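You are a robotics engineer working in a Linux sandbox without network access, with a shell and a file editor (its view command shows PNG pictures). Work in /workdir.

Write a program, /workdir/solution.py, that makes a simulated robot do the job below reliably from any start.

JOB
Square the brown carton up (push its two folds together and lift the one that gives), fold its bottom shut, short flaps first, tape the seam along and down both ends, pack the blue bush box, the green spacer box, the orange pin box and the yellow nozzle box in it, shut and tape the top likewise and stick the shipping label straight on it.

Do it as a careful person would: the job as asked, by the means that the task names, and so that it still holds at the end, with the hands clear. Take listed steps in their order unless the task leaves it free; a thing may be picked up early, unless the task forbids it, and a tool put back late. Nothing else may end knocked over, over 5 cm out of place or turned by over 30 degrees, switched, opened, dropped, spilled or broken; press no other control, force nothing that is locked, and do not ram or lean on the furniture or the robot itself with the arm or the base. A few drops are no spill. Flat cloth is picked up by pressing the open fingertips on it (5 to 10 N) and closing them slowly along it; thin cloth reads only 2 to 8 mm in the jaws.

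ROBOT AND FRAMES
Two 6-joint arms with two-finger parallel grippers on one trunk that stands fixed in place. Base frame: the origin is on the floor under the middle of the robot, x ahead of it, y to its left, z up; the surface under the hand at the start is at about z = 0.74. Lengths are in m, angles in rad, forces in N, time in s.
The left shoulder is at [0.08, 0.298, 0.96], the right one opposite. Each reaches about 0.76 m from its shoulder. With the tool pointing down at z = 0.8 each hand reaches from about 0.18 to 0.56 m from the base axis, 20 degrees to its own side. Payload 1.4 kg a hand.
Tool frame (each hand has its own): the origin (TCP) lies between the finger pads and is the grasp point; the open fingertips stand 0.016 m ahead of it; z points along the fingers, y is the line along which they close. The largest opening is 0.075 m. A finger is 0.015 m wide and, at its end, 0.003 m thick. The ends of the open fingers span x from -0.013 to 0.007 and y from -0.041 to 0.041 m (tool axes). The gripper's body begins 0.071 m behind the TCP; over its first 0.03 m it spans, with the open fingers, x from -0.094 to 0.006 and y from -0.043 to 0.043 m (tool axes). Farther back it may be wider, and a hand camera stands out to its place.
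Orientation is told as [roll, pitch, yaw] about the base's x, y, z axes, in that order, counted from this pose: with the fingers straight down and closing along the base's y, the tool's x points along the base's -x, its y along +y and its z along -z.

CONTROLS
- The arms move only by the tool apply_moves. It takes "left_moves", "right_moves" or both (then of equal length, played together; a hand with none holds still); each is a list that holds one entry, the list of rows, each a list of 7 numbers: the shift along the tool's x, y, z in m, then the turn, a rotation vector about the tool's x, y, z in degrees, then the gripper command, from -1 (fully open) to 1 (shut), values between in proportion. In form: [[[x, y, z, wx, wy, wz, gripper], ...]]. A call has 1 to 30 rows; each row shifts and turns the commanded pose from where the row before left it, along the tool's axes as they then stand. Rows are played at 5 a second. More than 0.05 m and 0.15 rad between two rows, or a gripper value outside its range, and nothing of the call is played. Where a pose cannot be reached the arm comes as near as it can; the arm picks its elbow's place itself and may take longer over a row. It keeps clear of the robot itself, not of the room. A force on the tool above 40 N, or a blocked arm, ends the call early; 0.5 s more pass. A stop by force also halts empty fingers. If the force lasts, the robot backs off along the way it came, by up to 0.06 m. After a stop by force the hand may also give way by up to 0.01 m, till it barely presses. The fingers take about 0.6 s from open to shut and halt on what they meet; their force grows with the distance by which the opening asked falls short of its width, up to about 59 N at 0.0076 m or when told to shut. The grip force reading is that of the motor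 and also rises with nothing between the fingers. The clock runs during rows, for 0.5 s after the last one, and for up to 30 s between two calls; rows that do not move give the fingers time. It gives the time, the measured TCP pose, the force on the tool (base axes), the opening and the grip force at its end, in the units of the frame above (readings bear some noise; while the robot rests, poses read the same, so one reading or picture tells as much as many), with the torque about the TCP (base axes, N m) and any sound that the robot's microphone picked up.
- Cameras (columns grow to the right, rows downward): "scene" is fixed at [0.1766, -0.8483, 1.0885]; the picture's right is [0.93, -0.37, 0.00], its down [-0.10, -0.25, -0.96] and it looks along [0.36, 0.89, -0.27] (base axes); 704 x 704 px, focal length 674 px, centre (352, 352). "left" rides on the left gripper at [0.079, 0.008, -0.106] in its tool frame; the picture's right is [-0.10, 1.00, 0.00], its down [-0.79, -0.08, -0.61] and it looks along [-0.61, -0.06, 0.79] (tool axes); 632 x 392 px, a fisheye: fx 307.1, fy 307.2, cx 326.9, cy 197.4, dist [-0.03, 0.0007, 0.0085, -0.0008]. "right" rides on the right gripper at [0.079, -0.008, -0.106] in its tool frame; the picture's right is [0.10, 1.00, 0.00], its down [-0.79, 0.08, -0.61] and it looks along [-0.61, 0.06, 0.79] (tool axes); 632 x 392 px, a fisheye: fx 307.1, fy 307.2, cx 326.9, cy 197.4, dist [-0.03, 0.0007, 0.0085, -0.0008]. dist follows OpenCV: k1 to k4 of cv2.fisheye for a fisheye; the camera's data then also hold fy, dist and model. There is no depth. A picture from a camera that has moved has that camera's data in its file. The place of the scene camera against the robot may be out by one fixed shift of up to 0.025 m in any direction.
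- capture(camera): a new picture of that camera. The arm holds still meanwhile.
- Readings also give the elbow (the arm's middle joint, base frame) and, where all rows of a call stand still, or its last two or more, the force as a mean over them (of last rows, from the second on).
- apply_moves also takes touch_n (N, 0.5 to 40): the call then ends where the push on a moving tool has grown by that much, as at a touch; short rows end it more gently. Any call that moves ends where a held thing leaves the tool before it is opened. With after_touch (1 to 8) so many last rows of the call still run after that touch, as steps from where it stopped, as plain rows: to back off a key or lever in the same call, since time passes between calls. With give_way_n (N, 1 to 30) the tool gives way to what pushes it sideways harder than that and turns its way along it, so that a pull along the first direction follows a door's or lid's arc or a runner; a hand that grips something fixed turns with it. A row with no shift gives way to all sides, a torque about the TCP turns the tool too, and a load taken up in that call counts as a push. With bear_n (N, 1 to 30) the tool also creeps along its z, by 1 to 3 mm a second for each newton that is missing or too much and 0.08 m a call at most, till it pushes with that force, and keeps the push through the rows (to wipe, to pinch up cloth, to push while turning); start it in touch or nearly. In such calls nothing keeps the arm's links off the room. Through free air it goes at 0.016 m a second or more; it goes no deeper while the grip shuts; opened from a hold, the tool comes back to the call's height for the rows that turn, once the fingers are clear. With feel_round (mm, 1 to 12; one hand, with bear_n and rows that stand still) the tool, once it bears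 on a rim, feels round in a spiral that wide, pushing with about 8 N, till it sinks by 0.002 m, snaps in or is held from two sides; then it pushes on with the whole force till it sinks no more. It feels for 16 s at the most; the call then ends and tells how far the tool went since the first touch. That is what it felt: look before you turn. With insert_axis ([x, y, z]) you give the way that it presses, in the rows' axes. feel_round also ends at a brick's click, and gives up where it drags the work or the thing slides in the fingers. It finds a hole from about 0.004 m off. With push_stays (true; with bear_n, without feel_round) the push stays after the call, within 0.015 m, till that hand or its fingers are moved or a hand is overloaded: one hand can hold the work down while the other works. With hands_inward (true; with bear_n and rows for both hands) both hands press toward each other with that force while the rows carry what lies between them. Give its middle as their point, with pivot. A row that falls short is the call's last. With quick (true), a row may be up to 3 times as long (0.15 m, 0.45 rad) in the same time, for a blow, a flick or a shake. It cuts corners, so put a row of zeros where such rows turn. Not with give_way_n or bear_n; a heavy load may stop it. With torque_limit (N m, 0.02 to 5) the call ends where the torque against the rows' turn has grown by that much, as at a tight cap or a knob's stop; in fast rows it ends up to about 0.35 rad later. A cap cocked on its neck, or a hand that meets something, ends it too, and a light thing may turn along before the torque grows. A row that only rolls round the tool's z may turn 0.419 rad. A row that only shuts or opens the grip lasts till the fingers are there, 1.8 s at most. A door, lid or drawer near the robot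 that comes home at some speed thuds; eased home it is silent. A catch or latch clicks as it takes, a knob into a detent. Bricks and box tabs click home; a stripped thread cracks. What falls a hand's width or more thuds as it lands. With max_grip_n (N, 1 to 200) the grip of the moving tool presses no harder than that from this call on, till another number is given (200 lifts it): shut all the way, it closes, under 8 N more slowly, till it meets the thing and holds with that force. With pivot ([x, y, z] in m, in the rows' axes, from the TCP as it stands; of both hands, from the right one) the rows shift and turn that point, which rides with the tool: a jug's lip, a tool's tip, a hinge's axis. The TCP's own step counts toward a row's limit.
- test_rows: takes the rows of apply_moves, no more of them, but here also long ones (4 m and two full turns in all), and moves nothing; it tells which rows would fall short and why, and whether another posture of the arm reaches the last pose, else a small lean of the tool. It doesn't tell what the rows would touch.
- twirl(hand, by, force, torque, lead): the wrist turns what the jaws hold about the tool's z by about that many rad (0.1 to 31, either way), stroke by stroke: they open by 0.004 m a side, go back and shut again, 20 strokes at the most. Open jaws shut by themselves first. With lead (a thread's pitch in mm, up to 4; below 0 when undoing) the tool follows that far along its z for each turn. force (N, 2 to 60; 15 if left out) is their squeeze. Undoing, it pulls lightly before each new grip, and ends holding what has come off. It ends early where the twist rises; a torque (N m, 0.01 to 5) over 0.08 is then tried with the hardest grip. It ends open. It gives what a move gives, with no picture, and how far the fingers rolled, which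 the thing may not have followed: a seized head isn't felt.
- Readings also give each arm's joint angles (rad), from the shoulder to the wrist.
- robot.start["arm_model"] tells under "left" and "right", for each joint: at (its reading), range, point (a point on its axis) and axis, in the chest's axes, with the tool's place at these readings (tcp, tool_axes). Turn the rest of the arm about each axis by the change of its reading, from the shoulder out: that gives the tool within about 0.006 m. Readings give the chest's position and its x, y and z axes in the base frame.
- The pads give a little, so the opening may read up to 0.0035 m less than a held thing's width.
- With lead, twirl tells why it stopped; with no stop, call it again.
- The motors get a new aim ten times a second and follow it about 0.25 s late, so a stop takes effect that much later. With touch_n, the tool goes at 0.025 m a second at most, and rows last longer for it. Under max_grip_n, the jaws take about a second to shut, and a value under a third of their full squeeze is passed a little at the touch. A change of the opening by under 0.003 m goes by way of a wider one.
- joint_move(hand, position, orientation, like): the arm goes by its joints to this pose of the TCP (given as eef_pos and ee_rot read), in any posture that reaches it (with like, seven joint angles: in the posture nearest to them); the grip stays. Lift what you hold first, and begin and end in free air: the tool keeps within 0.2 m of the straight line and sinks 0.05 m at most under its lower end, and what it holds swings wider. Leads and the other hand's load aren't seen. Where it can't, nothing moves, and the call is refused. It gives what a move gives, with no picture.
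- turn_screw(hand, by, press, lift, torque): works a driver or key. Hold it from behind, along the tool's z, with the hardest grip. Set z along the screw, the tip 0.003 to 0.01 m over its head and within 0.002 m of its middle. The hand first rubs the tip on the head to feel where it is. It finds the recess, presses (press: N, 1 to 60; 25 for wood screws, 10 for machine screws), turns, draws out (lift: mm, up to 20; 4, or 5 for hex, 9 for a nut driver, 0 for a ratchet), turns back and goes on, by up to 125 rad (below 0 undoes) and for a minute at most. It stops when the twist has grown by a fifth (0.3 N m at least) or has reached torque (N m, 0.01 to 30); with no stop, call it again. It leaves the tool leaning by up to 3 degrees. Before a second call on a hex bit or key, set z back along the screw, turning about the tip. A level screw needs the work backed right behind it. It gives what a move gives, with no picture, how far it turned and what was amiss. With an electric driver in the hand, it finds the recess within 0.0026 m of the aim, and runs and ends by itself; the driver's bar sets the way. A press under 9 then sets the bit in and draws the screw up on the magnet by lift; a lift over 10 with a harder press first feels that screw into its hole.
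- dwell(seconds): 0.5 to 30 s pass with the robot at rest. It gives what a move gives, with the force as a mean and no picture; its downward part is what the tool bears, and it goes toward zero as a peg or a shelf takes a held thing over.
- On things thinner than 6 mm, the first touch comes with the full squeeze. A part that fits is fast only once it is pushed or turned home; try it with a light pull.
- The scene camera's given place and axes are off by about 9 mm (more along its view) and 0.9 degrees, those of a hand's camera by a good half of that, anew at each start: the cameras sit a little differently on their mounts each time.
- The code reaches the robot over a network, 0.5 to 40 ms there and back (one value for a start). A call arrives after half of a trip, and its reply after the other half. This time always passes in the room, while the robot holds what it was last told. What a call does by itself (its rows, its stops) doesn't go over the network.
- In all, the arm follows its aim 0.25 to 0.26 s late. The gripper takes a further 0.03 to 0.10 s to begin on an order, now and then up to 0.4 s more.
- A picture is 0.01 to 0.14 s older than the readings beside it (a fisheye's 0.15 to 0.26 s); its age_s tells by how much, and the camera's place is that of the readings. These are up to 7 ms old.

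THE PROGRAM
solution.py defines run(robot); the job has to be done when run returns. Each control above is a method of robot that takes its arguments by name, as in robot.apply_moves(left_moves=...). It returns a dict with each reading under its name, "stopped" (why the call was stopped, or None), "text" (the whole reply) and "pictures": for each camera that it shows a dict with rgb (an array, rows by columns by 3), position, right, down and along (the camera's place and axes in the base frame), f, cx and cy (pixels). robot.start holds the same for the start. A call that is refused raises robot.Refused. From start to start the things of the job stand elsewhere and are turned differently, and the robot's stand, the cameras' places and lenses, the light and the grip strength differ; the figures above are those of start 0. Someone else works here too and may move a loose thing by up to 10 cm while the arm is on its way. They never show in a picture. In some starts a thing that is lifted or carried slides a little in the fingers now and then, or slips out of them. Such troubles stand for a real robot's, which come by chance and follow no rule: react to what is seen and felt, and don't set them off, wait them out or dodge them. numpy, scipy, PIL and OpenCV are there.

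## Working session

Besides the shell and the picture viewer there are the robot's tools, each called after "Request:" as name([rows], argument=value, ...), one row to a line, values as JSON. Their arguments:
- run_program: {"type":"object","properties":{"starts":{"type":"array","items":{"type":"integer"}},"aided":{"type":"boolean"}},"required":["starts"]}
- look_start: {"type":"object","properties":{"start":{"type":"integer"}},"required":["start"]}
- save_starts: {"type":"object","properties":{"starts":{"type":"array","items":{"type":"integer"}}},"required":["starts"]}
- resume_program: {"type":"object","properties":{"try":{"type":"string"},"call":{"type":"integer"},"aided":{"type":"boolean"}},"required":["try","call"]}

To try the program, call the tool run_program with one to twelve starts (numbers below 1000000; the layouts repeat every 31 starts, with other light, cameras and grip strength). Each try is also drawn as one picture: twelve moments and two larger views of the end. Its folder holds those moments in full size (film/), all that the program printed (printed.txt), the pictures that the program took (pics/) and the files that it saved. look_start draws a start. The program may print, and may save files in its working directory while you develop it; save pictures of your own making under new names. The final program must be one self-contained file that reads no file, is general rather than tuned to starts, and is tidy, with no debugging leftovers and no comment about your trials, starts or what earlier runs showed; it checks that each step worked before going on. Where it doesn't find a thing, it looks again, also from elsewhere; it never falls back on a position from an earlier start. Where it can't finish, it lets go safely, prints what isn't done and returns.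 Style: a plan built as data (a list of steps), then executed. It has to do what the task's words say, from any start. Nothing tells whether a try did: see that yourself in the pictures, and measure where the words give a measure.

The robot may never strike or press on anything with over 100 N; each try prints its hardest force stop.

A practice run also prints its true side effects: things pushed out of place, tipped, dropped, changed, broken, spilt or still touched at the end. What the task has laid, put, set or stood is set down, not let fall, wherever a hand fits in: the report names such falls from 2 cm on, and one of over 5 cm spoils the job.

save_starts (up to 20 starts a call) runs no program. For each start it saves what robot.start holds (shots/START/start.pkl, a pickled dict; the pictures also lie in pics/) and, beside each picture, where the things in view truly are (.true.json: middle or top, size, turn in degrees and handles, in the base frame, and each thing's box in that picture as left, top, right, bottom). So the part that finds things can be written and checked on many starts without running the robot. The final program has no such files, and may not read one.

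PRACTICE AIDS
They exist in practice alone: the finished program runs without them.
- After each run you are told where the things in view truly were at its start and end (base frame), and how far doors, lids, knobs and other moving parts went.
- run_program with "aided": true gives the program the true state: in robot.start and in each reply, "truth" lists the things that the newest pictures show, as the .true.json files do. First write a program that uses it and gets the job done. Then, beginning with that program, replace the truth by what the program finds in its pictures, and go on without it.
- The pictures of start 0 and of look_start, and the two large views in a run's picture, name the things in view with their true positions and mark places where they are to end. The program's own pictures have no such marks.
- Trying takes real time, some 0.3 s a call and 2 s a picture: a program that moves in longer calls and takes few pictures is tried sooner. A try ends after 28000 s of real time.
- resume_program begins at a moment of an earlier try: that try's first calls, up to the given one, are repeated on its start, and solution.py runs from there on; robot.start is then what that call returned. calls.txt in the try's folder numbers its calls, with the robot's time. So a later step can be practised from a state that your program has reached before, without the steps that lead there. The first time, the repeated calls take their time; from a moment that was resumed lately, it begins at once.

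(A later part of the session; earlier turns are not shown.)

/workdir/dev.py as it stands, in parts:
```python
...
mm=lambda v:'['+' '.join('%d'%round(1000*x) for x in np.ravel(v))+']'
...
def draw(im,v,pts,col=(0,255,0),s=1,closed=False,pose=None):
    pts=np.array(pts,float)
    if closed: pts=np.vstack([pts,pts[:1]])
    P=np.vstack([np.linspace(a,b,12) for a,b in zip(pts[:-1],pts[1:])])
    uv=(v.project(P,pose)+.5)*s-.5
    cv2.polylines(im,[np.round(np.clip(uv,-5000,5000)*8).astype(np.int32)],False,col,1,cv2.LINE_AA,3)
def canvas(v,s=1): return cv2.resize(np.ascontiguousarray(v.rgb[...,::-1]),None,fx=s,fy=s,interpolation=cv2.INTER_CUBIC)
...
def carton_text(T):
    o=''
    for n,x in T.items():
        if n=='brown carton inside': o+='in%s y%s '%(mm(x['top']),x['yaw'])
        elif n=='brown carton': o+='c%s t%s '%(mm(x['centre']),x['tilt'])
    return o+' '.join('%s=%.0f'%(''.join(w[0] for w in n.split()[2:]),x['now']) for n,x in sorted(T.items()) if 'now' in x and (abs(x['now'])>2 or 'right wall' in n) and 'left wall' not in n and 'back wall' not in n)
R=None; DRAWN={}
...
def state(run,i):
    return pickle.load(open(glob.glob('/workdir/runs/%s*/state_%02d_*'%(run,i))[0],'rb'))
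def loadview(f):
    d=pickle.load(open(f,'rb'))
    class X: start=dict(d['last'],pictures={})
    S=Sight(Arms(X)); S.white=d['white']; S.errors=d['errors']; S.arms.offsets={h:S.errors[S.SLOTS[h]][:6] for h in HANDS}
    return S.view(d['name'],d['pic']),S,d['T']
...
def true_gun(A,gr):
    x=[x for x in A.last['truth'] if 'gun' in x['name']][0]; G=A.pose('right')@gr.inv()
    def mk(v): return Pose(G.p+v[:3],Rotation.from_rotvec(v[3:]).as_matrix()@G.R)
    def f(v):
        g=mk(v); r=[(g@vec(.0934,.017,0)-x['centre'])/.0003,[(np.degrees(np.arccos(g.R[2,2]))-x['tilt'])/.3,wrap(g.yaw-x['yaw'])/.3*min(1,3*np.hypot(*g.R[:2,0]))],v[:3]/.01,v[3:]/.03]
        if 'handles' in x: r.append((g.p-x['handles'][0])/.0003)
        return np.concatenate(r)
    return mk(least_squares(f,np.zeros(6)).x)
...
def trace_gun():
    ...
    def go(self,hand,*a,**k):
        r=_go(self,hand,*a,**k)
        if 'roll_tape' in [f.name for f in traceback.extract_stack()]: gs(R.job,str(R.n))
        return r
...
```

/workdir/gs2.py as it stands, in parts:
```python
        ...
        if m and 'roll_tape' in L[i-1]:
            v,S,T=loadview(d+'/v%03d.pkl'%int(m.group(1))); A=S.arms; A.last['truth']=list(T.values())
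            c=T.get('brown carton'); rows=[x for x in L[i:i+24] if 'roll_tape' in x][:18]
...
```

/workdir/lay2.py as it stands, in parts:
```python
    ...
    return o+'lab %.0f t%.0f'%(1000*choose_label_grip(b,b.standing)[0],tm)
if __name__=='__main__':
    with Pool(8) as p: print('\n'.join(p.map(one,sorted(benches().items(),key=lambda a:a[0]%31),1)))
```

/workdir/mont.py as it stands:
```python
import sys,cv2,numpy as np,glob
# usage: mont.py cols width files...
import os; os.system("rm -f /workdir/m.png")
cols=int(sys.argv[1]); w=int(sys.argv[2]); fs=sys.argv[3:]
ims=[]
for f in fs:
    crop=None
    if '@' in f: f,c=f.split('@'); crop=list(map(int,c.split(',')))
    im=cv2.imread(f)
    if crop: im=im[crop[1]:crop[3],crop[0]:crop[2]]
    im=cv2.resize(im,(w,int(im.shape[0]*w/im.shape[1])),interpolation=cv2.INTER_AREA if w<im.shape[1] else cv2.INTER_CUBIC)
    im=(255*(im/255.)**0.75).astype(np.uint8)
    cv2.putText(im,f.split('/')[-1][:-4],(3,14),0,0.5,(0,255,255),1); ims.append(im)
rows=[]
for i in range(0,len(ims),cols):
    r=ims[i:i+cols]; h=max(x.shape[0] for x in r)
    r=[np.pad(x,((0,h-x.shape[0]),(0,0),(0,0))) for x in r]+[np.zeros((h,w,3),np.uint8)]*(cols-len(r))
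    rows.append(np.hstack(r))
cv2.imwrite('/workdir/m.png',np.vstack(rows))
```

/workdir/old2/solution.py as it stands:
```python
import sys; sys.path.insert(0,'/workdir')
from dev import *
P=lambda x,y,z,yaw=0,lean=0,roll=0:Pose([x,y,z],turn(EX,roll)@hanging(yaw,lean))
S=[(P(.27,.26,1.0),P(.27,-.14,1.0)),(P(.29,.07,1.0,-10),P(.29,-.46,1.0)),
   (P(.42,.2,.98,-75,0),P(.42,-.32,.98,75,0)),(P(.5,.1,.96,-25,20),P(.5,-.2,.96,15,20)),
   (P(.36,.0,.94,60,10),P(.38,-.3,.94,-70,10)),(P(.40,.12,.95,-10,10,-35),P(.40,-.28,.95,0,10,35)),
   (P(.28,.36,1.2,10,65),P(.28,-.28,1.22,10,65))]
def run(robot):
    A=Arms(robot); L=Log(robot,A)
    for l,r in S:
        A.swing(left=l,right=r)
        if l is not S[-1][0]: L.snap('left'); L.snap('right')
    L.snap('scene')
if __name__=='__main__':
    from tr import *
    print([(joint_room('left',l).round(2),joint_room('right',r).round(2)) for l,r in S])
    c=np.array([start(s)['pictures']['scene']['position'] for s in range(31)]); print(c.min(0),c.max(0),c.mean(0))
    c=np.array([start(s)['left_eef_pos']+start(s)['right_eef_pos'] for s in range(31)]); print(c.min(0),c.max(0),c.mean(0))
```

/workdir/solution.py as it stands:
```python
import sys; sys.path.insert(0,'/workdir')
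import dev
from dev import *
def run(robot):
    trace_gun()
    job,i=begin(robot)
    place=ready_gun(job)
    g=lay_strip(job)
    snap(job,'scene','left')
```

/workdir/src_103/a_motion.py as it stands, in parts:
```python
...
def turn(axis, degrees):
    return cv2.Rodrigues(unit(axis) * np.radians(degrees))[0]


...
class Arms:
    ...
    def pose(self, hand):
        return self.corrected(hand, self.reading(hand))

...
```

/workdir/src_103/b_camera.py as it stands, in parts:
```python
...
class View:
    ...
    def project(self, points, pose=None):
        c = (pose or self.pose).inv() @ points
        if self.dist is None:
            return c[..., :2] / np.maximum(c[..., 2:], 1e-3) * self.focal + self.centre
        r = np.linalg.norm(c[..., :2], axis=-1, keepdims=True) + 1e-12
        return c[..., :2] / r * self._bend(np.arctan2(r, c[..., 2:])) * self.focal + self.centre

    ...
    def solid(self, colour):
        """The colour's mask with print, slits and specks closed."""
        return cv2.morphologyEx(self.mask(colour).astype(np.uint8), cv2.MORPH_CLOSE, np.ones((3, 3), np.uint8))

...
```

```bash
cd /workdir; cat runs/104_start163/gun.txt | head -34; grep -n "fit" runs/104_start163/log.txt | head; ls runs/104_start163/ | head -30
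```

```text
530 r[166 4 41] true[164 5 31] s-2 h1 t10 c[-3 -87 -47]  E[0 0 0]
531 r[159 4 -27] true[156 7 -37] s-2 h-0 t3 c[-3 -87 -47]  E[0 2 -2]
532 r[143 5 -31] true[142 3 -41] s-2 h1 t3 c[-3 -87 -47]  E[0 1 -1]
533 r[128 4 -31] true[130 3 -40] s-2 h1 t2 c[-3 -87 -47] heard: rip E[-4 0 0]
534 r[127 4 -30] true[130 3 -39] s-2 h0 t3 c[-3 -87 -47]  E[-5 1 -1]
535 r[127 4 -26] true[132 3 -35] s-2 h1 t4 c[-3 -87 -47]  E[-5 0 0]
536 r[127 5 -14] true[131 3 -24] s-2 h1 t4 c[-3 -87 -47] heard: rip E[-5 0 0]
537 r[127 4 -2] true[132 4 -12] s-2 h1 t4 c[-3 -87 -47]  E[-5 0 0]
538 r[127 4 8] true[132 4 -1] s-2 h1 t4 c[-3 -87 -47]  E[-5 0 0]
539 r[121 5 19] true[125 4 10] s-2 h-0 t3 c[-3 -87 -47] heard: rip E[-5 0 -1]
540 r[140 4 24] true[139 5 15] s-2 h2 t4 c[-3 -87 -47]  E[0 3 -3]
541 r[134 5 45] true[134 3 35] s-2 h1 t10 c[-3 -87 -47]  E[0 1 -2]
544 r[116 19 42] true[117 20 33] s-6 h2 t15 c[-3 -87 -47]  E[0 1 -1]
545 r[106 17 25] true[106 18 18] s-6 h1 t13 c[-3 -87 -47]  E[1 2 -6]
546 r[117 19 21] true[120 20 15] s-6 h2 t15 c[-3 -87 -47]  E[0 0 -5]
547 r[117 20 20] true[119 20 13] s-6 h1 t16 c[-3 -87 -47]  E[-1 0 -6]
548 r[109 19 24] true[114 20 18] s-7 h-0 t20 c[-3 -87 -47]  E[-2 0 -5]
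549 r[64 21 25] true[67 22 19] s-7 h1 t17 c[-3 -87 -47]  E[-1 -1 -5]
550 r[56 20 24] true[59 21 19] s-7 h1 t17 c[-3 -87 -47]  E[-1 -2 -4]
551 r[41 20 24] true[44 21 19] s-7 h1 t17 c[-3 -87 -47]  E[-1 -2 -4]
552 r[25 20 24] true[28 21 19] s-7 h1 t17 c[-3 -87 -47]  E[-1 -3 -4]
554 r[10 18 24] true[14 21 19] s-7 h1 t19 c[-3 -87 -47] heard: snap E[0 -1 -5]
555 r[-7 19 24] true[-3 21 19] s-7 h1 t22 c[-3 -87 -47]  E[-1 -1 -5]
556 r[-23 18 23] true[-20 19 18] s-6 h3 t25 c[-3 -87 -47]  E[0 -1 -5]
557 r[-40 18 23] true[-34 20 18] s-6 h3 t29 c[-3 -87 -47]  E[-1 -1 -5]
558 r[-57 19 22] true[-52 21 19] s-6 h3 t32 c[-3 -87 -47]  E[0 1 -7]
559 r[-73 20 22] true[-66 20 19] s-6 h3 t36 c[-3 -87 -47]  E[-2 -4 -3]
560 r[-91 18 22] true[-86 19 18] s-5 h4 t39 c[-3 -87 -47]  E[1 3 -8]
561 r[-107 18 21] true[-100 19 19] s-5 h4 t43 c[-3 -87 -47]  E[3 5 -10]
562 r[-123 19 20] true[-116 18 19] s-4 h4 t47 c[-3 -87 -47]  E[3 4 -9]
566 r[-137 22 39] true[-131 22 36] s-5 h5 t49 c[-3 -87 -47]  E[1 0 -1]
567 r[-174 17 29] true[-168 18 27] s-4 h5 t53 c[-3 -87 -47]  E[4 5 -3]
568 r[-174 21 -8] true[-168 22 -9] s-4 h5 t56 c[-3 -87 -47]  E[1 1 0]
569 r[-161 19 -9] true[-155 20 -10] s-4 h5 t56 c[-3 -87 -47]  E[3 3 -2]
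3:   fit red [400 -601] [30.0] a0.85 n118
12:   fit red [11 0] [1.216] a0.70 n74
27:   fit red [0 0] [4.323] a0.50 n71
calls.txt
film
film.png
gun.txt
log.txt
o521_right.png
o528_left.png
o529_scene.png
o542_left.png
o543_scene.png
o585_scene.png
o586_left.png
pics
printed.txt
solution.py
src.txt
v521.pkl
v528.pkl
v529.pkl
v542.pkl
v543.pkl
v585.pkl
v586.pkl
```

```bash
cd /workdir && python3 mont.py 2 700 runs/104_start163/o528_left.png runs/104_start163/o529_scene.png runs/104_start163/o542_left.png runs/104_start163/o543_scene.png; cat src/c_fit.py
```

```text
def outline_matches(view, corners, faces, mask, hidden, reach):
    """Pair points on a shape's outline with the mask's edge, looking `reach` pixels to either side.

    Returns each point as a mix of the corners, its outward normal, the pixel found, and how many were sought."""
    cover = view.paint(corners[list(face)] for face in faces)
    pixels = view.project(corners)
    mixes, ends = [], np.eye(len(corners))
    for a, b in {tuple(sorted(edge)) for face in faces for edge in zip(face, np.roll(face, 1))}:
        count = int(np.clip(np.linalg.norm(pixels[a] - pixels[b]) / 6, 1, 30))
        share = ((np.arange(count) + 0.7) / (count + 0.4))[:, None]
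        mixes.append([ends[a] + t * (ends[b] - ends[a]) for t in (share, share + 0.01)])
    mix, further = np.concatenate(mixes, axis=1)
    at = view.project(mix @ corners)
    normal = (view.project(further @ corners) - at)[:, ::-1] * vec(1, -1)
    normal /= np.linalg.norm(normal, axis=1, keepdims=True) + 1e-12
    side = sample(cover, at - 2.5 * normal) - sample(cover, at + 2.5 * normal)
    keep = (np.abs(side) > 0.8) & (sample(hidden, at, 1) == 0)
    mix, at, normal = mix[keep], at[keep], (normal * np.sign(side)[:, None])[keep]
    if not keep.any():
        return mix, normal, at, 0
    steps = np.arange(-reach - 5, reach + 6)
    lines = at[:, None] + steps[None, :, None] * normal[:, None]
    leaving = ndimage.correlate1d(sample(mask, lines), vec(1, 1, 1, 0, -1, -1, -1) / 3, axis=1, mode="nearest")
    blocked = ndimage.maximum_filter1d(sample(hidden, lines, 1), 7, axis=1) > 0
    slope = np.linalg.norm(np.gradient(sample(view.image, lines), axis=1), axis=2)
    good = (leaving > 0.5) & ~blocked & (np.abs(steps) <= reach)
    nearest = np.argmax(np.where(good, 2 + leaving - 0.7 * np.abs(steps) / reach, 0), axis=1)
    weight = (slope * (np.abs(steps - steps[nearest][:, None]) <= 2)) ** 4 + 1e-20
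    found = at + normal * ((weight @ steps) / weight.sum(1))[:, None]
    ok = good.any(1)
    return mix[ok], normal[ok], found[ok], len(ok)


BLOCK_FACES = [(0, 1, 2, 3), (4, 5, 6, 7), (0, 1, 5, 4), (1, 2, 6, 5), (2, 3, 7, 6), (3, 0, 4, 7)]


def rectangle(x0, x1, y0, y1, z=0.0):
    return np.array([(x0, y0, z), (x1, y0, z), (x1, y1, z), (x0, y1, z)], float)


def block(x0, x1, y0, y1, z0, z1):
    return np.vstack([rectangle(x0, x1, y0, y1, z) for z in (z0, z1)])


def placed(x, y, yaw, z=TABLE):
    return Pose((x, y, z), turn(EZ, yaw))


def nudged(pose, change):
    return Pose(pose.p + change[:3], Rotation.from_rotvec(change[3:]).as_matrix() @ pose.R)


class Shape:
    """Something whose corners follow from a few numbers, the first three mostly x, y and yaw.

    `parts` pairs a colour with the faces whose joint outline it fills; `spread` is how far each
    number may lie off its guess; `carrier` is the hand in whose tool axes the corners are given."""

    def __init__(self, build, parts, values, spread, carrier=None):
        self.build, self.parts, self.carrier = build, parts, carrier
        self.values, self.spread = vec(*values), vec(*spread)
        self.sought = self.agreeing = 0
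        self.doubt = self.spread

    @property
    def place(self):
        return placed(*self.values[:3])

    @property
    def agreement(self):
        return self.agreeing / (self.sought + 5)


class Sight:
    """Takes pictures, fits shapes to them and learns the errors of joints and camera mounts."""

    SLOTS = {"left": slice(0, 12), "right": slice(12, 24), "scene": slice(24, 30)}
    ARM_ERRORS = np.r_[[0.06] * 6, [0.005] * 3, [0.006] * 3]
    SCENE_ERRORS = np.r_[[0.02] * 3, [0.016] * 3]
    ARM_PLAY = vec(0.004, 0.003, 0.003, 0.007, 0.008, 0.01)
    SCENE_PLAY = np.r_[[0.001] * 3, [0.001] * 3]

    def __init__(self, arms):
        self.arms = arms
        self.errors = np.zeros(30)
        self.white = {name: white_of(np.asarray(p["rgb"])) for name, p in arms.robot.start["pictures"].items()}

    def look(self, *cameras):
        return [self.view(name, self.arms.robot.capture(camera=name)["pictures"][name]) for name in cameras]

    def view(self, name, picture):
        view = View(picture, self.white[name])
        view.name, view.play, view.mount = name, np.zeros(6), view.pose
        view.angles = {h: arm_posture(h, self.arms.reading(h))[0] for h in HANDS}
        if name in HANDS:
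            view.mount = self.arms.reading(name).inv() @ view.pose
        view.beyond, view.widths = view.hidden, {h: round(self.arms.width(h), 3) for h in HANDS}
        self.hide_arms(view)
        return view

    def hide_arms(self, view):
        self.aim(view)
        view.hidden = view.beyond.copy()
        for h in HANDS:
            view.hide(arm_balls(h, view.tools[h], view.widths[h]))

    def aim(self, view):
        """Put the camera where the errors say; returns how it shifts and turns with each of them."""
        errors = self.errors[self.SLOTS[view.name]]
        angles = {h: view.angles[h] + self.errors[self.SLOTS[h]][:6] + view.play * (h == view.name) for h in HANDS}
        view.tools = {h: arm_pose(h, angles[h]) for h in HANDS}
        if view.name not in HANDS:
            view.pose = nudged(view.mount, errors + view.play)
            return np.eye(6)
        tool, joints = view.tools[view.name], twists(view.name, angles[view.name])
        view.pose = tool @ nudged(view.mount, errors[6:])
        joints[:, :3] += np.cross(joints[:, 3:], view.pose.p - tool.p)
        return np.vstack([joints, np.kron(np.eye(2), tool.R.T)])

    def error_prior(self):
        """Inverse covariance of the errors; the joints' offsets nearly cancel at the fingertips."""
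        prior = np.diag(np.r_[self.ARM_ERRORS, self.ARM_ERRORS, self.SCENE_ERRORS] ** -2)
        for h in HANDS:
            shifts = twists(h, arm_posture(h, Pose((0.34, 0.3 * SIDE[h], 0.87), DOWN))[0])[:, :3] / 0.0025
            first = self.SLOTS[h].start
            prior[first:first + 6, first:first + 6] += shifts @ shifts.T
        return prior

    def fit(self, views, shapes, reaches=(12, 6, 3), learn=False):
        """Move the shapes (and, to learn, the cameras) till their outlines lie on those in the views."""
        ends = 30 + np.cumsum([0] + [len(s.values) for s in shapes] + [6] * len(views))
        slots = {id(item): np.arange(a, b) for item, a, b in zip([*shapes, *views], ends, ends[1:])}
        plays = [self.ARM_PLAY if v.name in HANDS else self.SCENE_PLAY for v in views]
        prior = np.diag(np.concatenate([np.full(30, 1e-6)] + [s.spread for s in shapes] + plays) ** -2)
        guess = np.concatenate([self.errors] + [s.values for s in shapes] + [np.zeros(6 * len(views))])
        if learn:
            prior[:30, :30], guess[:30] = self.error_prior(), 0
        now = np.concatenate([self.errors] + [s.values for s in shapes] + [v.play for v in views])
        for reach in reaches:
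            matches = [(view, shape, *found) for view in views for shape in shapes
                       for found in self.matches(view, shape, reach)]
            for _ in range(3):
                normal, slope = prior.copy(), prior @ (now - guess)
                motions = {id(v): self.aim(v) for v in views}
                built = {id(s): np.array([s.build(s.values + step) for step in
                                          1e-4 * np.eye(len(s.values) + 1, len(s.values), -1)]) for s in shapes}
                for shape in shapes:
                    shape.sought = shape.agreeing = 0
                for view, shape, mix, outward, found, sought in matches:
                    points = mix @ built[id(shape)]
                    points = view.tools[shape.carrier] @ points if shape.carrier else points
                    probed = np.sum((view.project(points[0] + 1e-5 * np.eye(4, 3, -1)[:, None]) - found) * outward, -1)
                    miss, pull = probed[0], (probed[1:] - probed[0]).T / 1e-5
                    by_error = -np.c_[pull, np.cross(points[0] - view.pose.p, pull)] @ motions[id(view)].T
                    by_error[:, :6] *= shape.carrier != view.name
                    by_value = np.sum((points[1:] - points[0]) * pull, -1).T / 1e-4
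                    rows = np.c_[by_error, by_value, by_error[:, :6]]
                    index = np.r_[np.arange(30)[self.SLOTS[view.name]], slots[id(shape)], slots[id(view)]]
                    weight = 0.5 / (max(0.8, reach / 4) ** 2 + miss ** 2)
                    normal[np.ix_(index, index)] += rows.T @ (rows * weight[:, None])
                    slope[index] += rows.T @ (weight * miss)
                    shape.sought += sought
                    shape.agreeing += np.sum(np.abs(miss) < 2)
                now = now - np.linalg.solve(normal, slope)
                self.errors = now[:30]
                for shape in shapes:
                    shape.values = now[slots[id(shape)]]
                for view in views:
                    view.play = now[slots[id(view)]]
        doubt = np.sqrt(np.diag(np.linalg.inv(normal)))
        for shape in shapes:
            shape.doubt = doubt[slots[id(shape)]]
        for view in views:
            self.aim(view)
        self.arms.offsets = {h: self.errors[self.SLOTS[h]][:6] for h in HANDS}

    def heed(self, views):
        """Till the next fit, also allow for the play that the arms had in these views."""
        for view in views:
            if view.name in HANDS:
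                self.arms.offsets[view.name] = self.errors[self.SLOTS[view.name]][:6] + view.play

    def matches(self, view, shape, reach):
        if shape.carrier in HANDS and not len(shape.values) and shape.carrier != view.name:
            return []
        self.aim(view)
        corners = shape.build(shape.values)
        corners = view.tools[shape.carrier] @ corners if shape.carrier else corners
        hidden = view.hidden if len(shape.values) else view.beyond
        return [outline_matches(view, corners, faces, view.solid(colour), hidden, reach)
                for colour, faces in shape.parts]


CELL = 0.003


def level_grid(region, z):
    x0, x1, y0, y1 = region
    x, y = np.meshgrid(np.arange(x0, x1, CELL), np.arange(y0, y1, CELL))
    return np.dstack([x, y, np.full_like(x, z)])


def evidence(views, colour, points):
    """From -1 to 1: how far the views agree that the points show the colour."""
    votes, seen = 0.0, 0.3
    for view in views:
        pixels = view.project(points)
        votes = votes + sample((2.0 * view.mask(colour) - 1) * ~view.hidden, pixels)
        seen = seen + sample(~view.hidden, pixels)
    return votes / seen


def search(views, layers, region, yaws):
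    """The x, y and yaw at which a pattern fits best, and its score from -1 to 1.

    Each layer gives a colour, a height, a weight and a rectangle, less a second one if there is one."""
    half = int(1.42 * max(np.abs(layer[3]).max() for layer in layers) / CELL) + 1
    patch = level_grid((-half * CELL, (half + 0.5) * CELL) * 2, 0)
    maps = [evidence(views, colour, level_grid(region, TABLE + z)) for colour, z, *_ in layers]
    best = (-1.0, None)
    for yaw in yaws:
        x, y, _ = (patch @ turn(EZ, yaw)).transpose(2, 0, 1)
        score = 0
        for seen, (_, _, weight, *areas) in zip(maps, layers):
            kernel = np.logical_xor.reduce([(x > x0) & (x < x1) & (y > y0) & (y < y1) for x0, x1, y0, y1 in areas])
            score = score + weight * cv2.filter2D(seen, -1, kernel / kernel.sum(), borderType=cv2.BORDER_CONSTANT)
        row, column = np.unravel_index(np.argmax(score), score.shape)
        best = max(best, (score.max() / sum(abs(layer[2]) for layer in layers),
                          (region[0] + column * CELL, region[2] + row * CELL, yaw)))
    return best[::-1]
```

View /workdir/m.png

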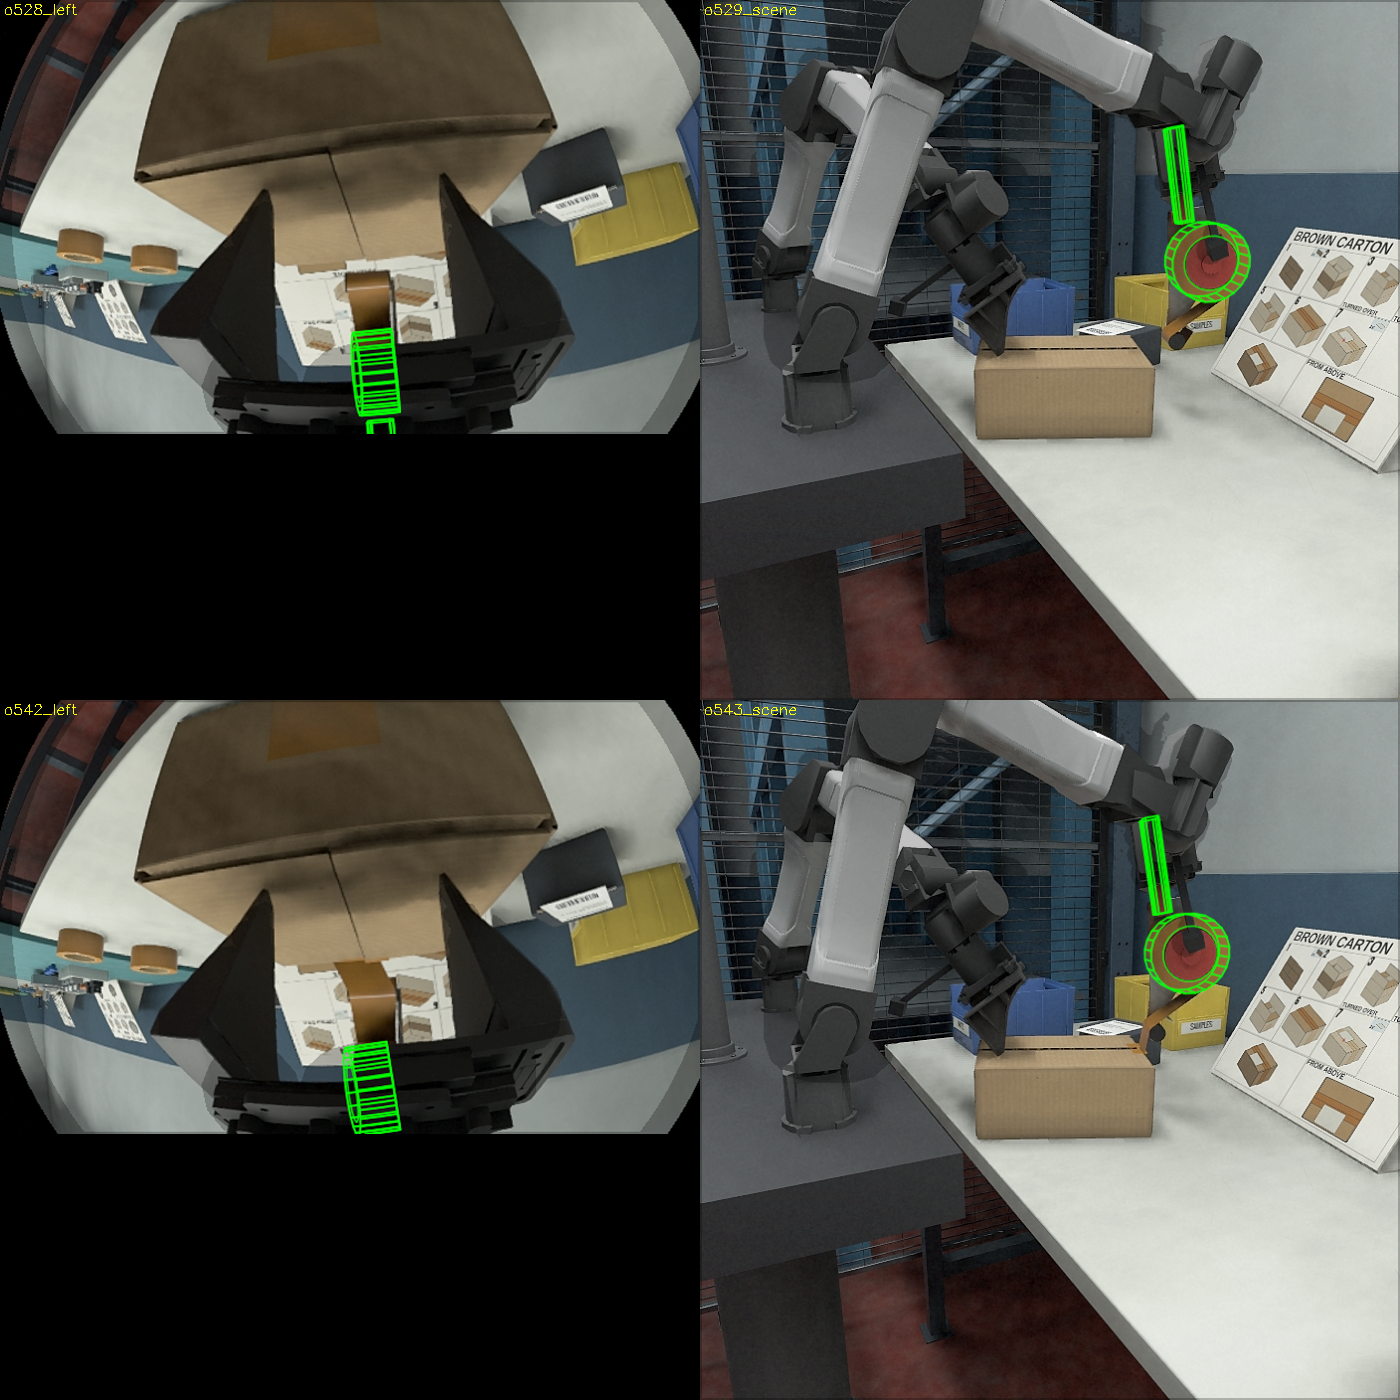

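```bash
cd /workdir && sed -n 60,155p src/d_things.py; sed -n 1,102p src/b_camera.py; ls runs | tail -40 | tr '\n' ' '
```

```text
def box_layers(name, size, label_up, floor):
    area, z = box_area(size), size[2] + floor - TABLE
    inner = grown(area, -0.007)
    if not label_up:
        return [(name, z, 1, area), (name, z - size[2] / 2, -1, grown(area, 0.035), grown(area, 0.015))]
    return [(name, z, 2, area, grown(area, -0.006)), (name, z, -1, inner), ("white", z, 0.5, inner),
            (name, z, -0.5, grown(area, 0.02), grown(area, 0.004))]


def prism(first, count):
    """The faces of a prism whose two ends have `count` corners each, numbered from `first` on."""
    one, other = first + np.arange(2 * count).reshape(2, count)
    return [tuple(one), tuple(other)] + list(zip(one, np.roll(one, 1), np.roll(other, 1), other))


def gun_corners():
    section = [(side * y, side * z) for side in (1, -1) for y, z in ((0.008, -0.015), (0.011, -0.011), (0.011, 0.011), (0.008, 0.015))]
    rings = [HUB + turn(EZ, a) @ vec(radius, 0, z) for radius, z in ((0.038, 0.024), (ROLL_RADIUS, 0.024), (ROLL_RADIUS, -0.024))
             for a in range(0, 360, 15)]
    return np.array([(x, *point) for x in HANDLE[:2] for point in section] + rings)


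GUN_PARTS = [("red", prism(0, 8) + [tuple(range(16, 40))]), ("tape", prism(40, 24))]


def gun_shape(values):
    corners = gun_corners()
    return Shape(lambda v: placed(*v, TABLE + GUN_HEIGHT) @ corners, GUN_PARTS[:1], values, LOOSE)


def fallen_gun(x, y, yaw, pitch=None):
    """The gun with its hub over a point: lying flat or, where it has a pitch, standing on the rim of its roll."""
    if pitch is None:
        return placed(x, y, yaw, TABLE + GUN_HEIGHT) @ Pose(-HUB)
    return placed(x, y, yaw, TABLE + ROLL_RADIUS) @ Pose(R=turn(EY, -pitch) @ turn(EX, -90)) @ Pose(-HUB)


def fallen_gun_shape(*values):
    corners = gun_corners()
    return Shape(lambda v: fallen_gun(*v) @ corners, GUN_PARTS, values, (*LOOSE, 15)[:len(values)])


def gun_layers():
    hub = (HUB[0], HUB[0], HUB[1], HUB[1])
    return [("red", 0.045, 1, HANDLE[:4]), ("red", 0.055, 1, grown(hub, 0.028)),
            ("tape", 0.05, 0.5, grown(hub, 0.05), grown(hub, 0.036))]


def feeder_shape(values):
    """The feeder about the middle of its label, whose free end points along -x."""
    corners = np.vstack([block(*FEEDER), rectangle(*LABEL, FEEDER[5])])
    return Shape(lambda v: placed(*v) @ corners, [("dark", BLOCK_FACES), ("white", quads(2, 1))], values, LOOSE)


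def feeder_layers():
    top, on_top = FEEDER[5], (FEEDER[0], *LABEL[1:])
    return [("white", top, 1, LABEL), ("dark", top, 1.5, FEEDER[:4], on_top)]


def bin_layers():
    return [("blue", 0.02, 1, BIN[:4]), ("blue", 0.11, 1, BIN[:4]), ("blue", 0.07, -0.5, grown(BIN, 0.02), BIN[:4])]


def roll_layers():
    spot = (0, 0, 0, 0)
    return [("tape", 0.048, 1, grown(spot, 0.05), grown(spot, 0.036)), ("tape", 0.048, -0.8, grown(spot, 0.026)),
            ("tape", 0.0, 0.5, grown(spot, 0.05)), ("tape", 0.024, -1, grown(spot, 0.1), grown(spot, 0.075))]


def carton_corners(shear, upper, lower):
    """The erected carton about its middle: walls and flaps in the order -x, -y, +x, +y."""
    across = vec(np.sin(np.radians(shear)), np.cos(np.radians(shear)), 0)
    ring = [a * HALF_LONG * EX + b * HALF_SHORT * across for a, b in ((-1, 1), (-1, -1), (1, -1), (1, 1))]
    corners = []
    for i, (a, b) in enumerate(zip(ring, np.roll(ring, -1, 0))):
        along, rise = unit(b - a), (HINGE + BOARD * (i % 2)) * EZ
        inward = np.cross(EZ, along)
        corners += [a - rise, b - rise, b + rise, a + rise]
        a, b = a + BOARD * along, b - BOARD * along
        for end, angle in ((1, np.radians(upper[i])), (-1, np.radians(lower[i]))):
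            flap = FLAP * (np.sin(angle) * inward + end * np.cos(angle) * EZ)
            corners += [p + end * rise for p in (a, b, b + flap, a + flap)]
    return np.array(corners)


def carton_shape(values, resting, height, upper, lower, shear=0.0, shear_spread=5.0, flap_spread=5.0):
    """The carton turned by `resting` with its middle `height` over the table.

    Its numbers are x, y, yaw, the shear and the angles of the four upper and the four lower flaps."""
    def build(v):
        return (placed(*v[:3]) @ Pose(height * EZ, resting)) @ carton_corners(v[3], v[4:8], v[8:])

    spread = (*LOOSE, shear_spread, *np.broadcast_to(flap_spread, 4), 2, 2, 2, 2)
    return Shape(build, [("card", quads(0, 12))], (*values, shear, *upper, *lower), spread)


# Sector of hue (degrees) and range of saturation, both after white balance.
COLOURS = {"card": (23, 45, 0.17, 1), "tape": (24, 40, 0.56, 1), "orange": (12, 27, 0.45, 1),
           "yellow": (42, 62, 0.4, 1), "green": (115, 160, 0.3, 1), "blue": (208, 236, 0.33, 1),
           "red": (-14, 9, 0.4, 1)}


def white_of(rgb):
    """The colour of the brightest neutral surfaces."""
    pixels = rgb.reshape(-1, 3)[::3].astype(float)
    low, high = pixels.min(1), pixels.max(1)
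    neutral = (high < 250) & (low > 0.75 * high)
    return np.median(pixels[neutral & (low >= np.percentile(low[neutral], 90))], axis=0)


class View:
    """One picture with its camera model; `pose` maps camera axes (right, down, along) to the base."""

    def __init__(self, picture, white=None):
        self.rgb = np.asarray(picture["rgb"])
        axes = np.column_stack([picture["right"], picture["down"], picture["along"]])
        self.pose = Pose(picture["position"], Rotation.from_matrix(axes).as_matrix())
        self.focal = vec(picture["f"], picture.get("fy", picture["f"]))
        self.centre = vec(picture["cx"], picture["cy"]) - 0.5
        self.dist = picture.get("dist")
        self.white = white_of(self.rgb) if white is None else white
        self.image = cv2.GaussianBlur((self.rgb / self.white).astype(np.float32), (0, 0), 0.7)
        self.hue, self.saturation, self.value = cv2.split(cv2.cvtColor(self.image, cv2.COLOR_RGB2HSV))
        self.hidden = ~self.inside(np.indices(self.hue.shape)[::-1].transpose(1, 2, 0))

    def _bend(self, theta):
        return theta * (1 + sum(k * theta ** (2 * i + 2) for i, k in enumerate(self.dist)))

    def project(self, points, pose=None):
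        c = (pose or self.pose).inv() @ points
        if self.dist is None:
            return c[..., :2] / np.maximum(c[..., 2:], 1e-3) * self.focal + self.centre
        r = np.linalg.norm(c[..., :2], axis=-1, keepdims=True) + 1e-12
        return c[..., :2] / r * self._bend(np.arctan2(r, c[..., 2:])) * self.focal + self.centre

    def rays(self, pixels):
        m = (np.asarray(pixels, float) - self.centre) / self.focal
        r = np.linalg.norm(m, axis=-1, keepdims=True) + 1e-12
        theta = np.arctan(r)
        if self.dist is not None:
            theta = r.copy()
            for _ in range(6):
                theta += r - self._bend(theta)
        return np.concatenate([m / r * np.sin(theta), np.cos(theta)], -1) @ self.pose.R.T

    def on_level(self, pixels, z):
        d = self.rays(pixels)
        return self.pose.p + d * (z - self.pose.p[2]) / np.minimum(d[..., 2:], -1e-3)

    def inside(self, pixels, margin=2):
        h, w = self.rgb.shape[:2]
        ok = np.all((pixels >= margin) & (pixels <= vec(w - 1 - margin, h - 1 - margin)), -1)
        if self.dist is not None:
            ok &= np.linalg.norm(pixels - self.centre, axis=-1) < 1.03 * self.focal[0]
        return ok

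    def mask(self, colour):
        if colour == "white":
            return (self.saturation < 0.17) & (self.value > 0.42)
        if colour == "dark":
            return (self.saturation < 0.35) & (self.value < 0.42)
        first, last, least, most = COLOURS[colour]
        return (((self.hue - first) % 360 < last - first) & (self.saturation > least)
                & (self.saturation <= most) & (self.saturation * self.value > 0.045))

    def solid(self, colour):
        """The colour's mask with print, slits and specks closed."""
        return cv2.morphologyEx(self.mask(colour).astype(np.uint8), cv2.MORPH_CLOSE, np.ones((3, 3), np.uint8))

    def hide(self, balls):
        """Mark what the balls cover, and dark pixels next to it, as not to be seen."""
        cover = np.zeros(self.hue.shape, np.uint8)
        angles = np.linspace(0, 2 * np.pi, 12, endpoint=False)[:, None]
        for *centre, radius in balls:
            ray = vec(*centre) - self.pose.p
            if np.linalg.norm(ray) > 1.3 * radius and unit(ray) @ self.pose.R[:, 2] > 0.25:
                a = unit(np.cross(ray, self.pose.R[:, 0]))
                rim = centre + radius * (np.cos(angles) * a + np.sin(angles) * np.cross(unit(ray), a))
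                cv2.fillPoly(cover, [np.round(self.project(rim)).astype(np.int32)], 1)
        near = cv2.dilate(cover, np.ones((41, 41), np.uint8)) > 0
        self.hidden |= (cover > 0) | (near & self.mask("dark") & ~self.mask("card"))

    def paint(self, polygons):
        """The pixels that the polygons cover."""
        cover = np.zeros(self.hue.shape, np.uint8)
        for corners in polygons:
            rim = np.linspace(corners, np.roll(corners, -1, 0), 6, endpoint=False, axis=1).reshape(-1, 3)
            cv2.fillPoly(cover, [np.round(np.clip(self.project(rim), -3000, 3000) * 8).astype(np.int32)], 1, shift=3)
        return cover > 0


def sample(image, pixels, outside=0.0):
    grid = np.asarray(pixels, np.float32)
    flat = grid if grid.ndim == 3 else grid[None]
    found = cv2.remap(np.asarray(image, np.float32), flat, None, cv2.INTER_LINEAR, borderValue=outside)
    return found if grid.ndim == 3 else found[0]
098_start28 098_start29 098_start30 098_start55 099_start0 100_start0 100_start1 100_start13 100_start18 100_start2 100_start3 100_start4 100_start55 101_start124 101_start125 102_start1 102_start126 102_start127 102_start128 102_start129 102_start130 102_start137 102_start138 102_start139 102_start142 102_start145 102_start148 103_start128 103_start137 103_start145 103_start155 103_start162 103_start163 103_start164 103_start165 103_start166 103_start167 103_start171 103_start172 104_start163 
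```

```bash
cd /workdir && cat > gs3.py <<'E'
import sys,re; sys.path.insert(0,'/workdir')
from dev import *
from multiprocessing import Pool
def one(d):
    out=[]
    L=open(d+'/log.txt').read().split('\n')
    for i,l in enumerate(L):
        m=re.match(r'#(\d+) t\d+ lay_strip:\d+>seen_grip:\d+ scene',l)
        if m:
            n=int(m.group(1))
            try: v,S,T=loadview(d+'/v%03d.pkl'%n)
            except Exception: continue
            A=S.arms; A.last['truth']=list(T.values()); c=T.get('brown carton')
            try: g=true_gun(A,TAPING_GRIP)
            except Exception as e: continue
            b=A.pose('right')@TAPING_GRIP.inv(); e=b.inv()@(g@ROLLER)-ROLLER
            f=[x for x in L[i:i+3] if 'fit' in x]
            out.append('%s%s%s %s s%.0f (%s)'%(n,'T' if c['centre'][2]<.82 else 'B','2' if 'roll_tape' in L[i-2] else '1',mm(e),np.degrees(np.arcsin((b.R.T@g.R)[2,0])),'%s %.1f %s'%(f[0].split('[')[1].split()[0],float(f[0].split('[')[2].split(']')[0]),f[0].split()[-2][2:]) if f else ''))
    return d[14:].replace('start','')+' '+' | '.join(out) if out else ''
if __name__=='__main__':
    for o in Pool(4).map(one,sorted(sum([glob.glob('/workdir/runs/%s*'%a) for a in sys.argv[1:]],[]))):
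        if o: print(o)
E
python3 gs3.py 098_ 100_ 102_ 103_
```

```text
098_18 249B1 [7 7 -19] s-7 (8 -3.1 .58) | 263B2 [6 7 -19] s-7 (-1 -1.6 .72)
098_19 221B1 [4 1 -10] s1 (4 -1.8 .62) | 235B2 [4 -1 -10] s1 (-1 -2.0 .56) | 537T1 [8 1 -10] s1 (7 2.1 .59) | 551T2 [9 2 -11] s1 (2 0.7 .64)
098_20 224B1 [0 -2 6] s0 (1 0.8 .53) | 238B2 [0 -3 5] s0 (0 -0.2 .51) | 512T1 [7 -2 6] s0 (8 1.6 .61) | 526T2 [6 -3 6] s0 (0 0.3 .60)
098_22 243B1 [4 -5 5] s0 (5 -0.2 .51) | 257B2 [6 -4 7] s0 (1 1.2 .51) | 537T1 [15 -3 3] s-0 (15 0.3 .59) | 551T2 [15 -3 3] s0 (0 -2.8 .56) | 625T1 [12 -4 4] s0 (12 -0.4 .55) | 639T2 [12 -2 4] s0 (0 -1.1 .71)
098_23 209B1 [-1 -4 -3] s1 (0 0.0 .60) | 223B2 [1 -4 -3] s1 (1 -0.4 .55) | 513T1 [3 -5 1] s0 (4 -0.0 .58) | 527T2 [3 -5 1] s0 (1 -0.1 .65)
098_25 242B1 [6 -3 1] s-1 (7 0.0 .63) | 256B2 [6 -3 1] s-1 (1 -0.0 .67) | 531T1 [5 -4 5] s-0 (7 0.1 .77) | 545T2 [6 -2 4] s-0 (1 -0.4 .70)
098_26 241B1 [2 -1 1] s0 (5 -0.1 .53) | 255B2 [5 1 1] s0 (0 0.1 .52) | 530T1 [10 -1 0] s1 (10 0.3 .61) | 544T2 [11 -1 0] s1 (1 0.5 .62)
098_27 199B1 [1 -6 0] s-1 (3 -0.1 .65) | 213B2 [2 -6 0] s-1 (0 -0.1 .58) | 492T1 [7 -7 1] s-0 (9 0.8 .76) | 506T2 [6 -7 3] s-0 (0 1.3 .79)
098_28 201B1 [1 -1 -21] s-2 (0 -1.2 .70) | 215B2 [2 0 -18] s-2 (2 -0.6 .66) | 499T1 [4 -1 -12] s2 (2 1.8 .78) | 513T2 [5 -2 -12] s2 (1 -0.7 .72)
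098_29 250B1 [3 -3 -6] s-1 (3 -1.1 .62) | 264B2 [4 -3 -7] s-1 (-1 -0.4 .56) | 539T1 [7 -2 -9] s-2 (5 -1.7 .55) | 553T2 [7 -3 -10] s-2 (1 -0.2 .60)
098_30 229B1 [3 -1 -4] s-0 (1 -0.2 .49) | 243B2 [4 -2 -4] s0 (1 -0.6 .50) | 519T1 [9 1 -3] s0 (7 -0.2 .65) | 533T2 [9 -1 -3] s0 (1 -0.1 .66)
098_55 284B1 [1 4 -16] s-0 (-2 -1.5 .60) | 298B2 [0 6 -15] s0 (-1 -0.2 .54)
102_1 266B1 [2 -5 -4] s-1 (3 -1.4 .65) | 280B2 [3 -3 -3] s-0 (0 1.8 .57)
102_126 230B1 [-1 -7 0] s0 (0 -0.3 .73) | 244B2 [-1 -7 2] s0 (0 -0.2 .67) | 541T1 [-2 -7 3] s0 (0 -1.1 .81) | 555T2 [-2 -6 6] s0 (0 -0.1 .81)
102_127 208B1 [3 -3 9] s-0 (4 1.7 .63) | 222B2 [8 0 8] s-1 (4 -1.4 .63) | 510T1 [2 -3 1] s-3 (2 -2.6 .81) | 524T2 [3 -1 0] s-3 (0 0.5 .86)
102_128 220B1 [4 -6 2] s-2 (7 -0.6 .61) | 234B2 [4 -3 4] s-2 (-1 0.7 .60)
102_129 218B1 [-1 -4 -2] s-0 (1 -0.3 .62) | 232B2 [0 -1 1] s-0 (1 0.4 .60) | 517T1 [3 -2 1] s-0 (3 0.1 .64) | 531T2 [4 -2 3] s0 (2 0.7 .63)
102_130 255B1 [0 -3 -9] s1 (-1 -0.6 .49) | 269B2 [1 -1 -7] s1 (4 0.2 .58) | 545T1 [3 -4 -8] s0 (3 0.6 .61) | 559T2 [4 -4 -4] s0 (2 0.3 .73)
102_138 220B1 [6 6 -6] s0 (7 2.9 .60) | 234B2 [7 5 -4] s0 (1 0.2 .58) | 502T1 [9 5 -6] s0 (9 2.4 .64) | 516T2 [10 7 -2] s0 (1 1.6 .66)
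102_139 218B1 [3 -15 16] s0 (6 0.2 .61) | 232B2 [2 -12 15] s0 (-1 1.1 .53) | 510T1 [4 -16 16] s-0 (9 4.4 .58) | 524T2 [3 -11 16] s0 (-1 -2.3 .65)
102_145 229B1 [0 -8 9] s-1 (2 0.4 .43) | 243B2 [0 -5 11] s-0 (0 0.2 .58)
102_148 251B1 [3 6 -7] s1 (3 0.9 .55) | 265B2 [6 9 -4] s1 (2 0.9 .56) | 541T1 [6 7 -12] s-0 (5 -0.9 .65) | 555T2 [7 10 -10] s0 (2 4.2 .58)
103_128 231B1 [3 -5 4] s-1 (5 0.5 .53) | 245B2 [3 -4 7] s-1 (1 0.7 .60) | 526T1 [5 -5 2] s-1 (7 -1.9 .71) | 540T2 [6 -3 4] s-1 (0 0.7 .73)
103_137 234B1 [1 -5 3] s0 (4 0.5 .55) | 248B2 [3 -1 4] s0 (0 0.8 .59) | 546T1 [0 -3 -24] s-6 (0 -5.3 .65) | 560T2 [0 -1 -23] s-6 (1 0.9 .67)
103_145 221B1 [5 -6 12] s0 (5 1.8 .52) | 235B2 [4 -5 14] s0 (0 -0.7 .55) | 309B1 [8 -6 12] s-0 (8 0.6 .53) | 323B2 [7 -3 12] s-0 (0 0.6 .59) | 606T1 [8 -7 -7] s-5 (7 -1.8 .66) | 620T2 [7 -5 -4] s-4 (0 -0.3 .61)
103_155 224B1 [1 -5 5] s0 (2 -0.2 .67) | 238B2 [0 -2 8] s0 (0 2.4 .61) | 523T1 [0 -5 4] s0 (1 -1.9 .73) | 537T2 [0 -1 6] s0 (0 1.0 .87)
103_162 229B1 [2 -4 -10] s-0 (3 -2.9 .61) | 243B2 [3 -2 -10] s-0 (2 2.1 .69) | 550T1 [3 -4 -8] s-0 (5 -1.0 .65) | 564T2 [4 -1 -7] s-0 (0 0.4 .85)
103_163 219B1 [6 -3 4] s0 (7 2.1 .41) | 233B2 [7 0 6] s0 (1 0.2 .55) | 529T1 [7 -3 -1] s-1 (9 0.7 .70) | 543T2 [8 -2 1] s-1 (2 8.1 .55) | 617T1 [12 -3 -3] s-1 (13 0.3 .63) | 631T2 [12 0 1] s-1 (1 5.3 .62) | 705T1 [4 -4 -20] s-7 (7 -5.1 .74) | 719T2 [5 -1 -20] s-7 (0 4.0 .64) | 793T1 [4 -3 3] s0 (6 3.9 .63) | 807T2 [4 -2 5] s0 (0 2.2 .56) | 881T1 [6 -2 4] s0 (8 2.0 .65) | 895T2 [6 -1 6] s0 (0 3.7 .66)
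103_164 243B1 [1 1 -8] s-0 (2 -0.4 .65) | 257B2 [2 -1 -5] s0 (2 0.4 .64) | 537T1 [1 -2 -9] s-0 (2 -1.3 .71) | 551T2 [3 -1 -6] s-0 (2 2.2 .73)
103_165 213B1 [2 -7 -1] s-0 (3 -1.1 .56) | 227B2 [2 -7 0] s-0 (1 1.4 .58) | 523T1 [3 -10 -1] s-0 (5 0.1 .74) | 537T2 [3 -8 2] s-0 (1 0.2 .78)
103_166 200B1 [3 -1 -6] s-0 (3 -0.6 .57) | 214B2 [4 0 -4] s-0 (2 1.2 .60) | 494T1 [5 0 -8] s-0 (5 2.0 .66) | 508T2 [5 1 -5] s-0 (2 2.3 .69) | 582T1 [5 -3 -7] s-0 (5 0.8 .74) | 596T2 [5 0 -6] s-0 (1 1.7 .71) | 670T1 [3 -3 -8] s-0 (3 1.3 .69) | 684T2 [3 1 -5] s-0 (1 1.9 .75) | 758T1 [5 0 -10] s-1 (5 2.6 .71) | 772T2 [5 2 -8] s-1 (0 -1.2 .66)
103_167 221B1 [1 -9 -11] s0 (4 -1.0 .64) | 235B2 [2 -6 -8] s0 (-1 -0.9 .54) | 516T1 [3 -6 -13] s-0 (4 -1.9 .73) | 530T2 [4 -5 -9] s-0 (1 1.4 .70)
103_171 232B1 [1 -7 7] s-1 (3 -0.5 .58) | 246B2 [1 -2 6] s-1 (0 2.6 .57) | 529T1 [9 -6 -3] s-4 (11 -4.9 .64) | 543T2 [9 -4 -4] s-4 (-1 0.5 .80)
103_172 254B1 [2 -5 1] s-1 (3 -1.0 .58) | 268B2 [3 -2 4] s-1 (1 0.8 .57) | 552T1 [2 -6 3] s-1 (4 -1.0 .64) | 566T2 [3 -2 3] s-1 (1 1.7 .58)
```

```bash
cd /workdir && cat > gs4.py <<'E'
import sys,re; sys.path.insert(0,'/workdir')
from dev import *
ims=[]
for d,n in [('163',529),('163',543),('166',494),('166',508),('137',546),('171',529),('145',221),('145',235)]:
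    row=[]
    for k in (n-1,n):
        v,S,T=loadview('runs/103_start%s/v%03d.pkl'%(d,k)); _,S2,T2=loadview('runs/103_start%s/v%03d.pkl'%(d,n)); A=S2.arms; A.last['truth']=list(T2.values())
        g=true_gun(A,TAPING_GRIP); s=3
        im=canvas(v,s)
        if k<n:
            m=cv2.resize(v.solid('tape'),im.shape[1::-1])>0; im2=im.copy(); im2[m]=(255,0,255); h=cv2.resize(v.hidden.astype(np.uint8),im.shape[1::-1])>0; im2[h]=im2[h]*.4
        for z in (-.024,.024): draw(im,v,g@np.array([(.18,.0,z),*[ROLLER+turn(EZ,a)@vec(.012,0,z) for a in range(0,361,30)]]),s=s)
        c=(v.project(g@vec(.21,-.02,0))*s).astype(int)
        for I in ([im,im2] if k<n else [im]): row.append(cv2.getRectSubPix(I,(220,260),tuple(map(float,c))))
    ims.append(np.hstack(row))
cv2.imwrite('m.png',np.vstack([np.hstack(ims[i:i+2]) for i in range(0,8,2)]))
E
python3 gs4.py
```

```text
(no output)
```

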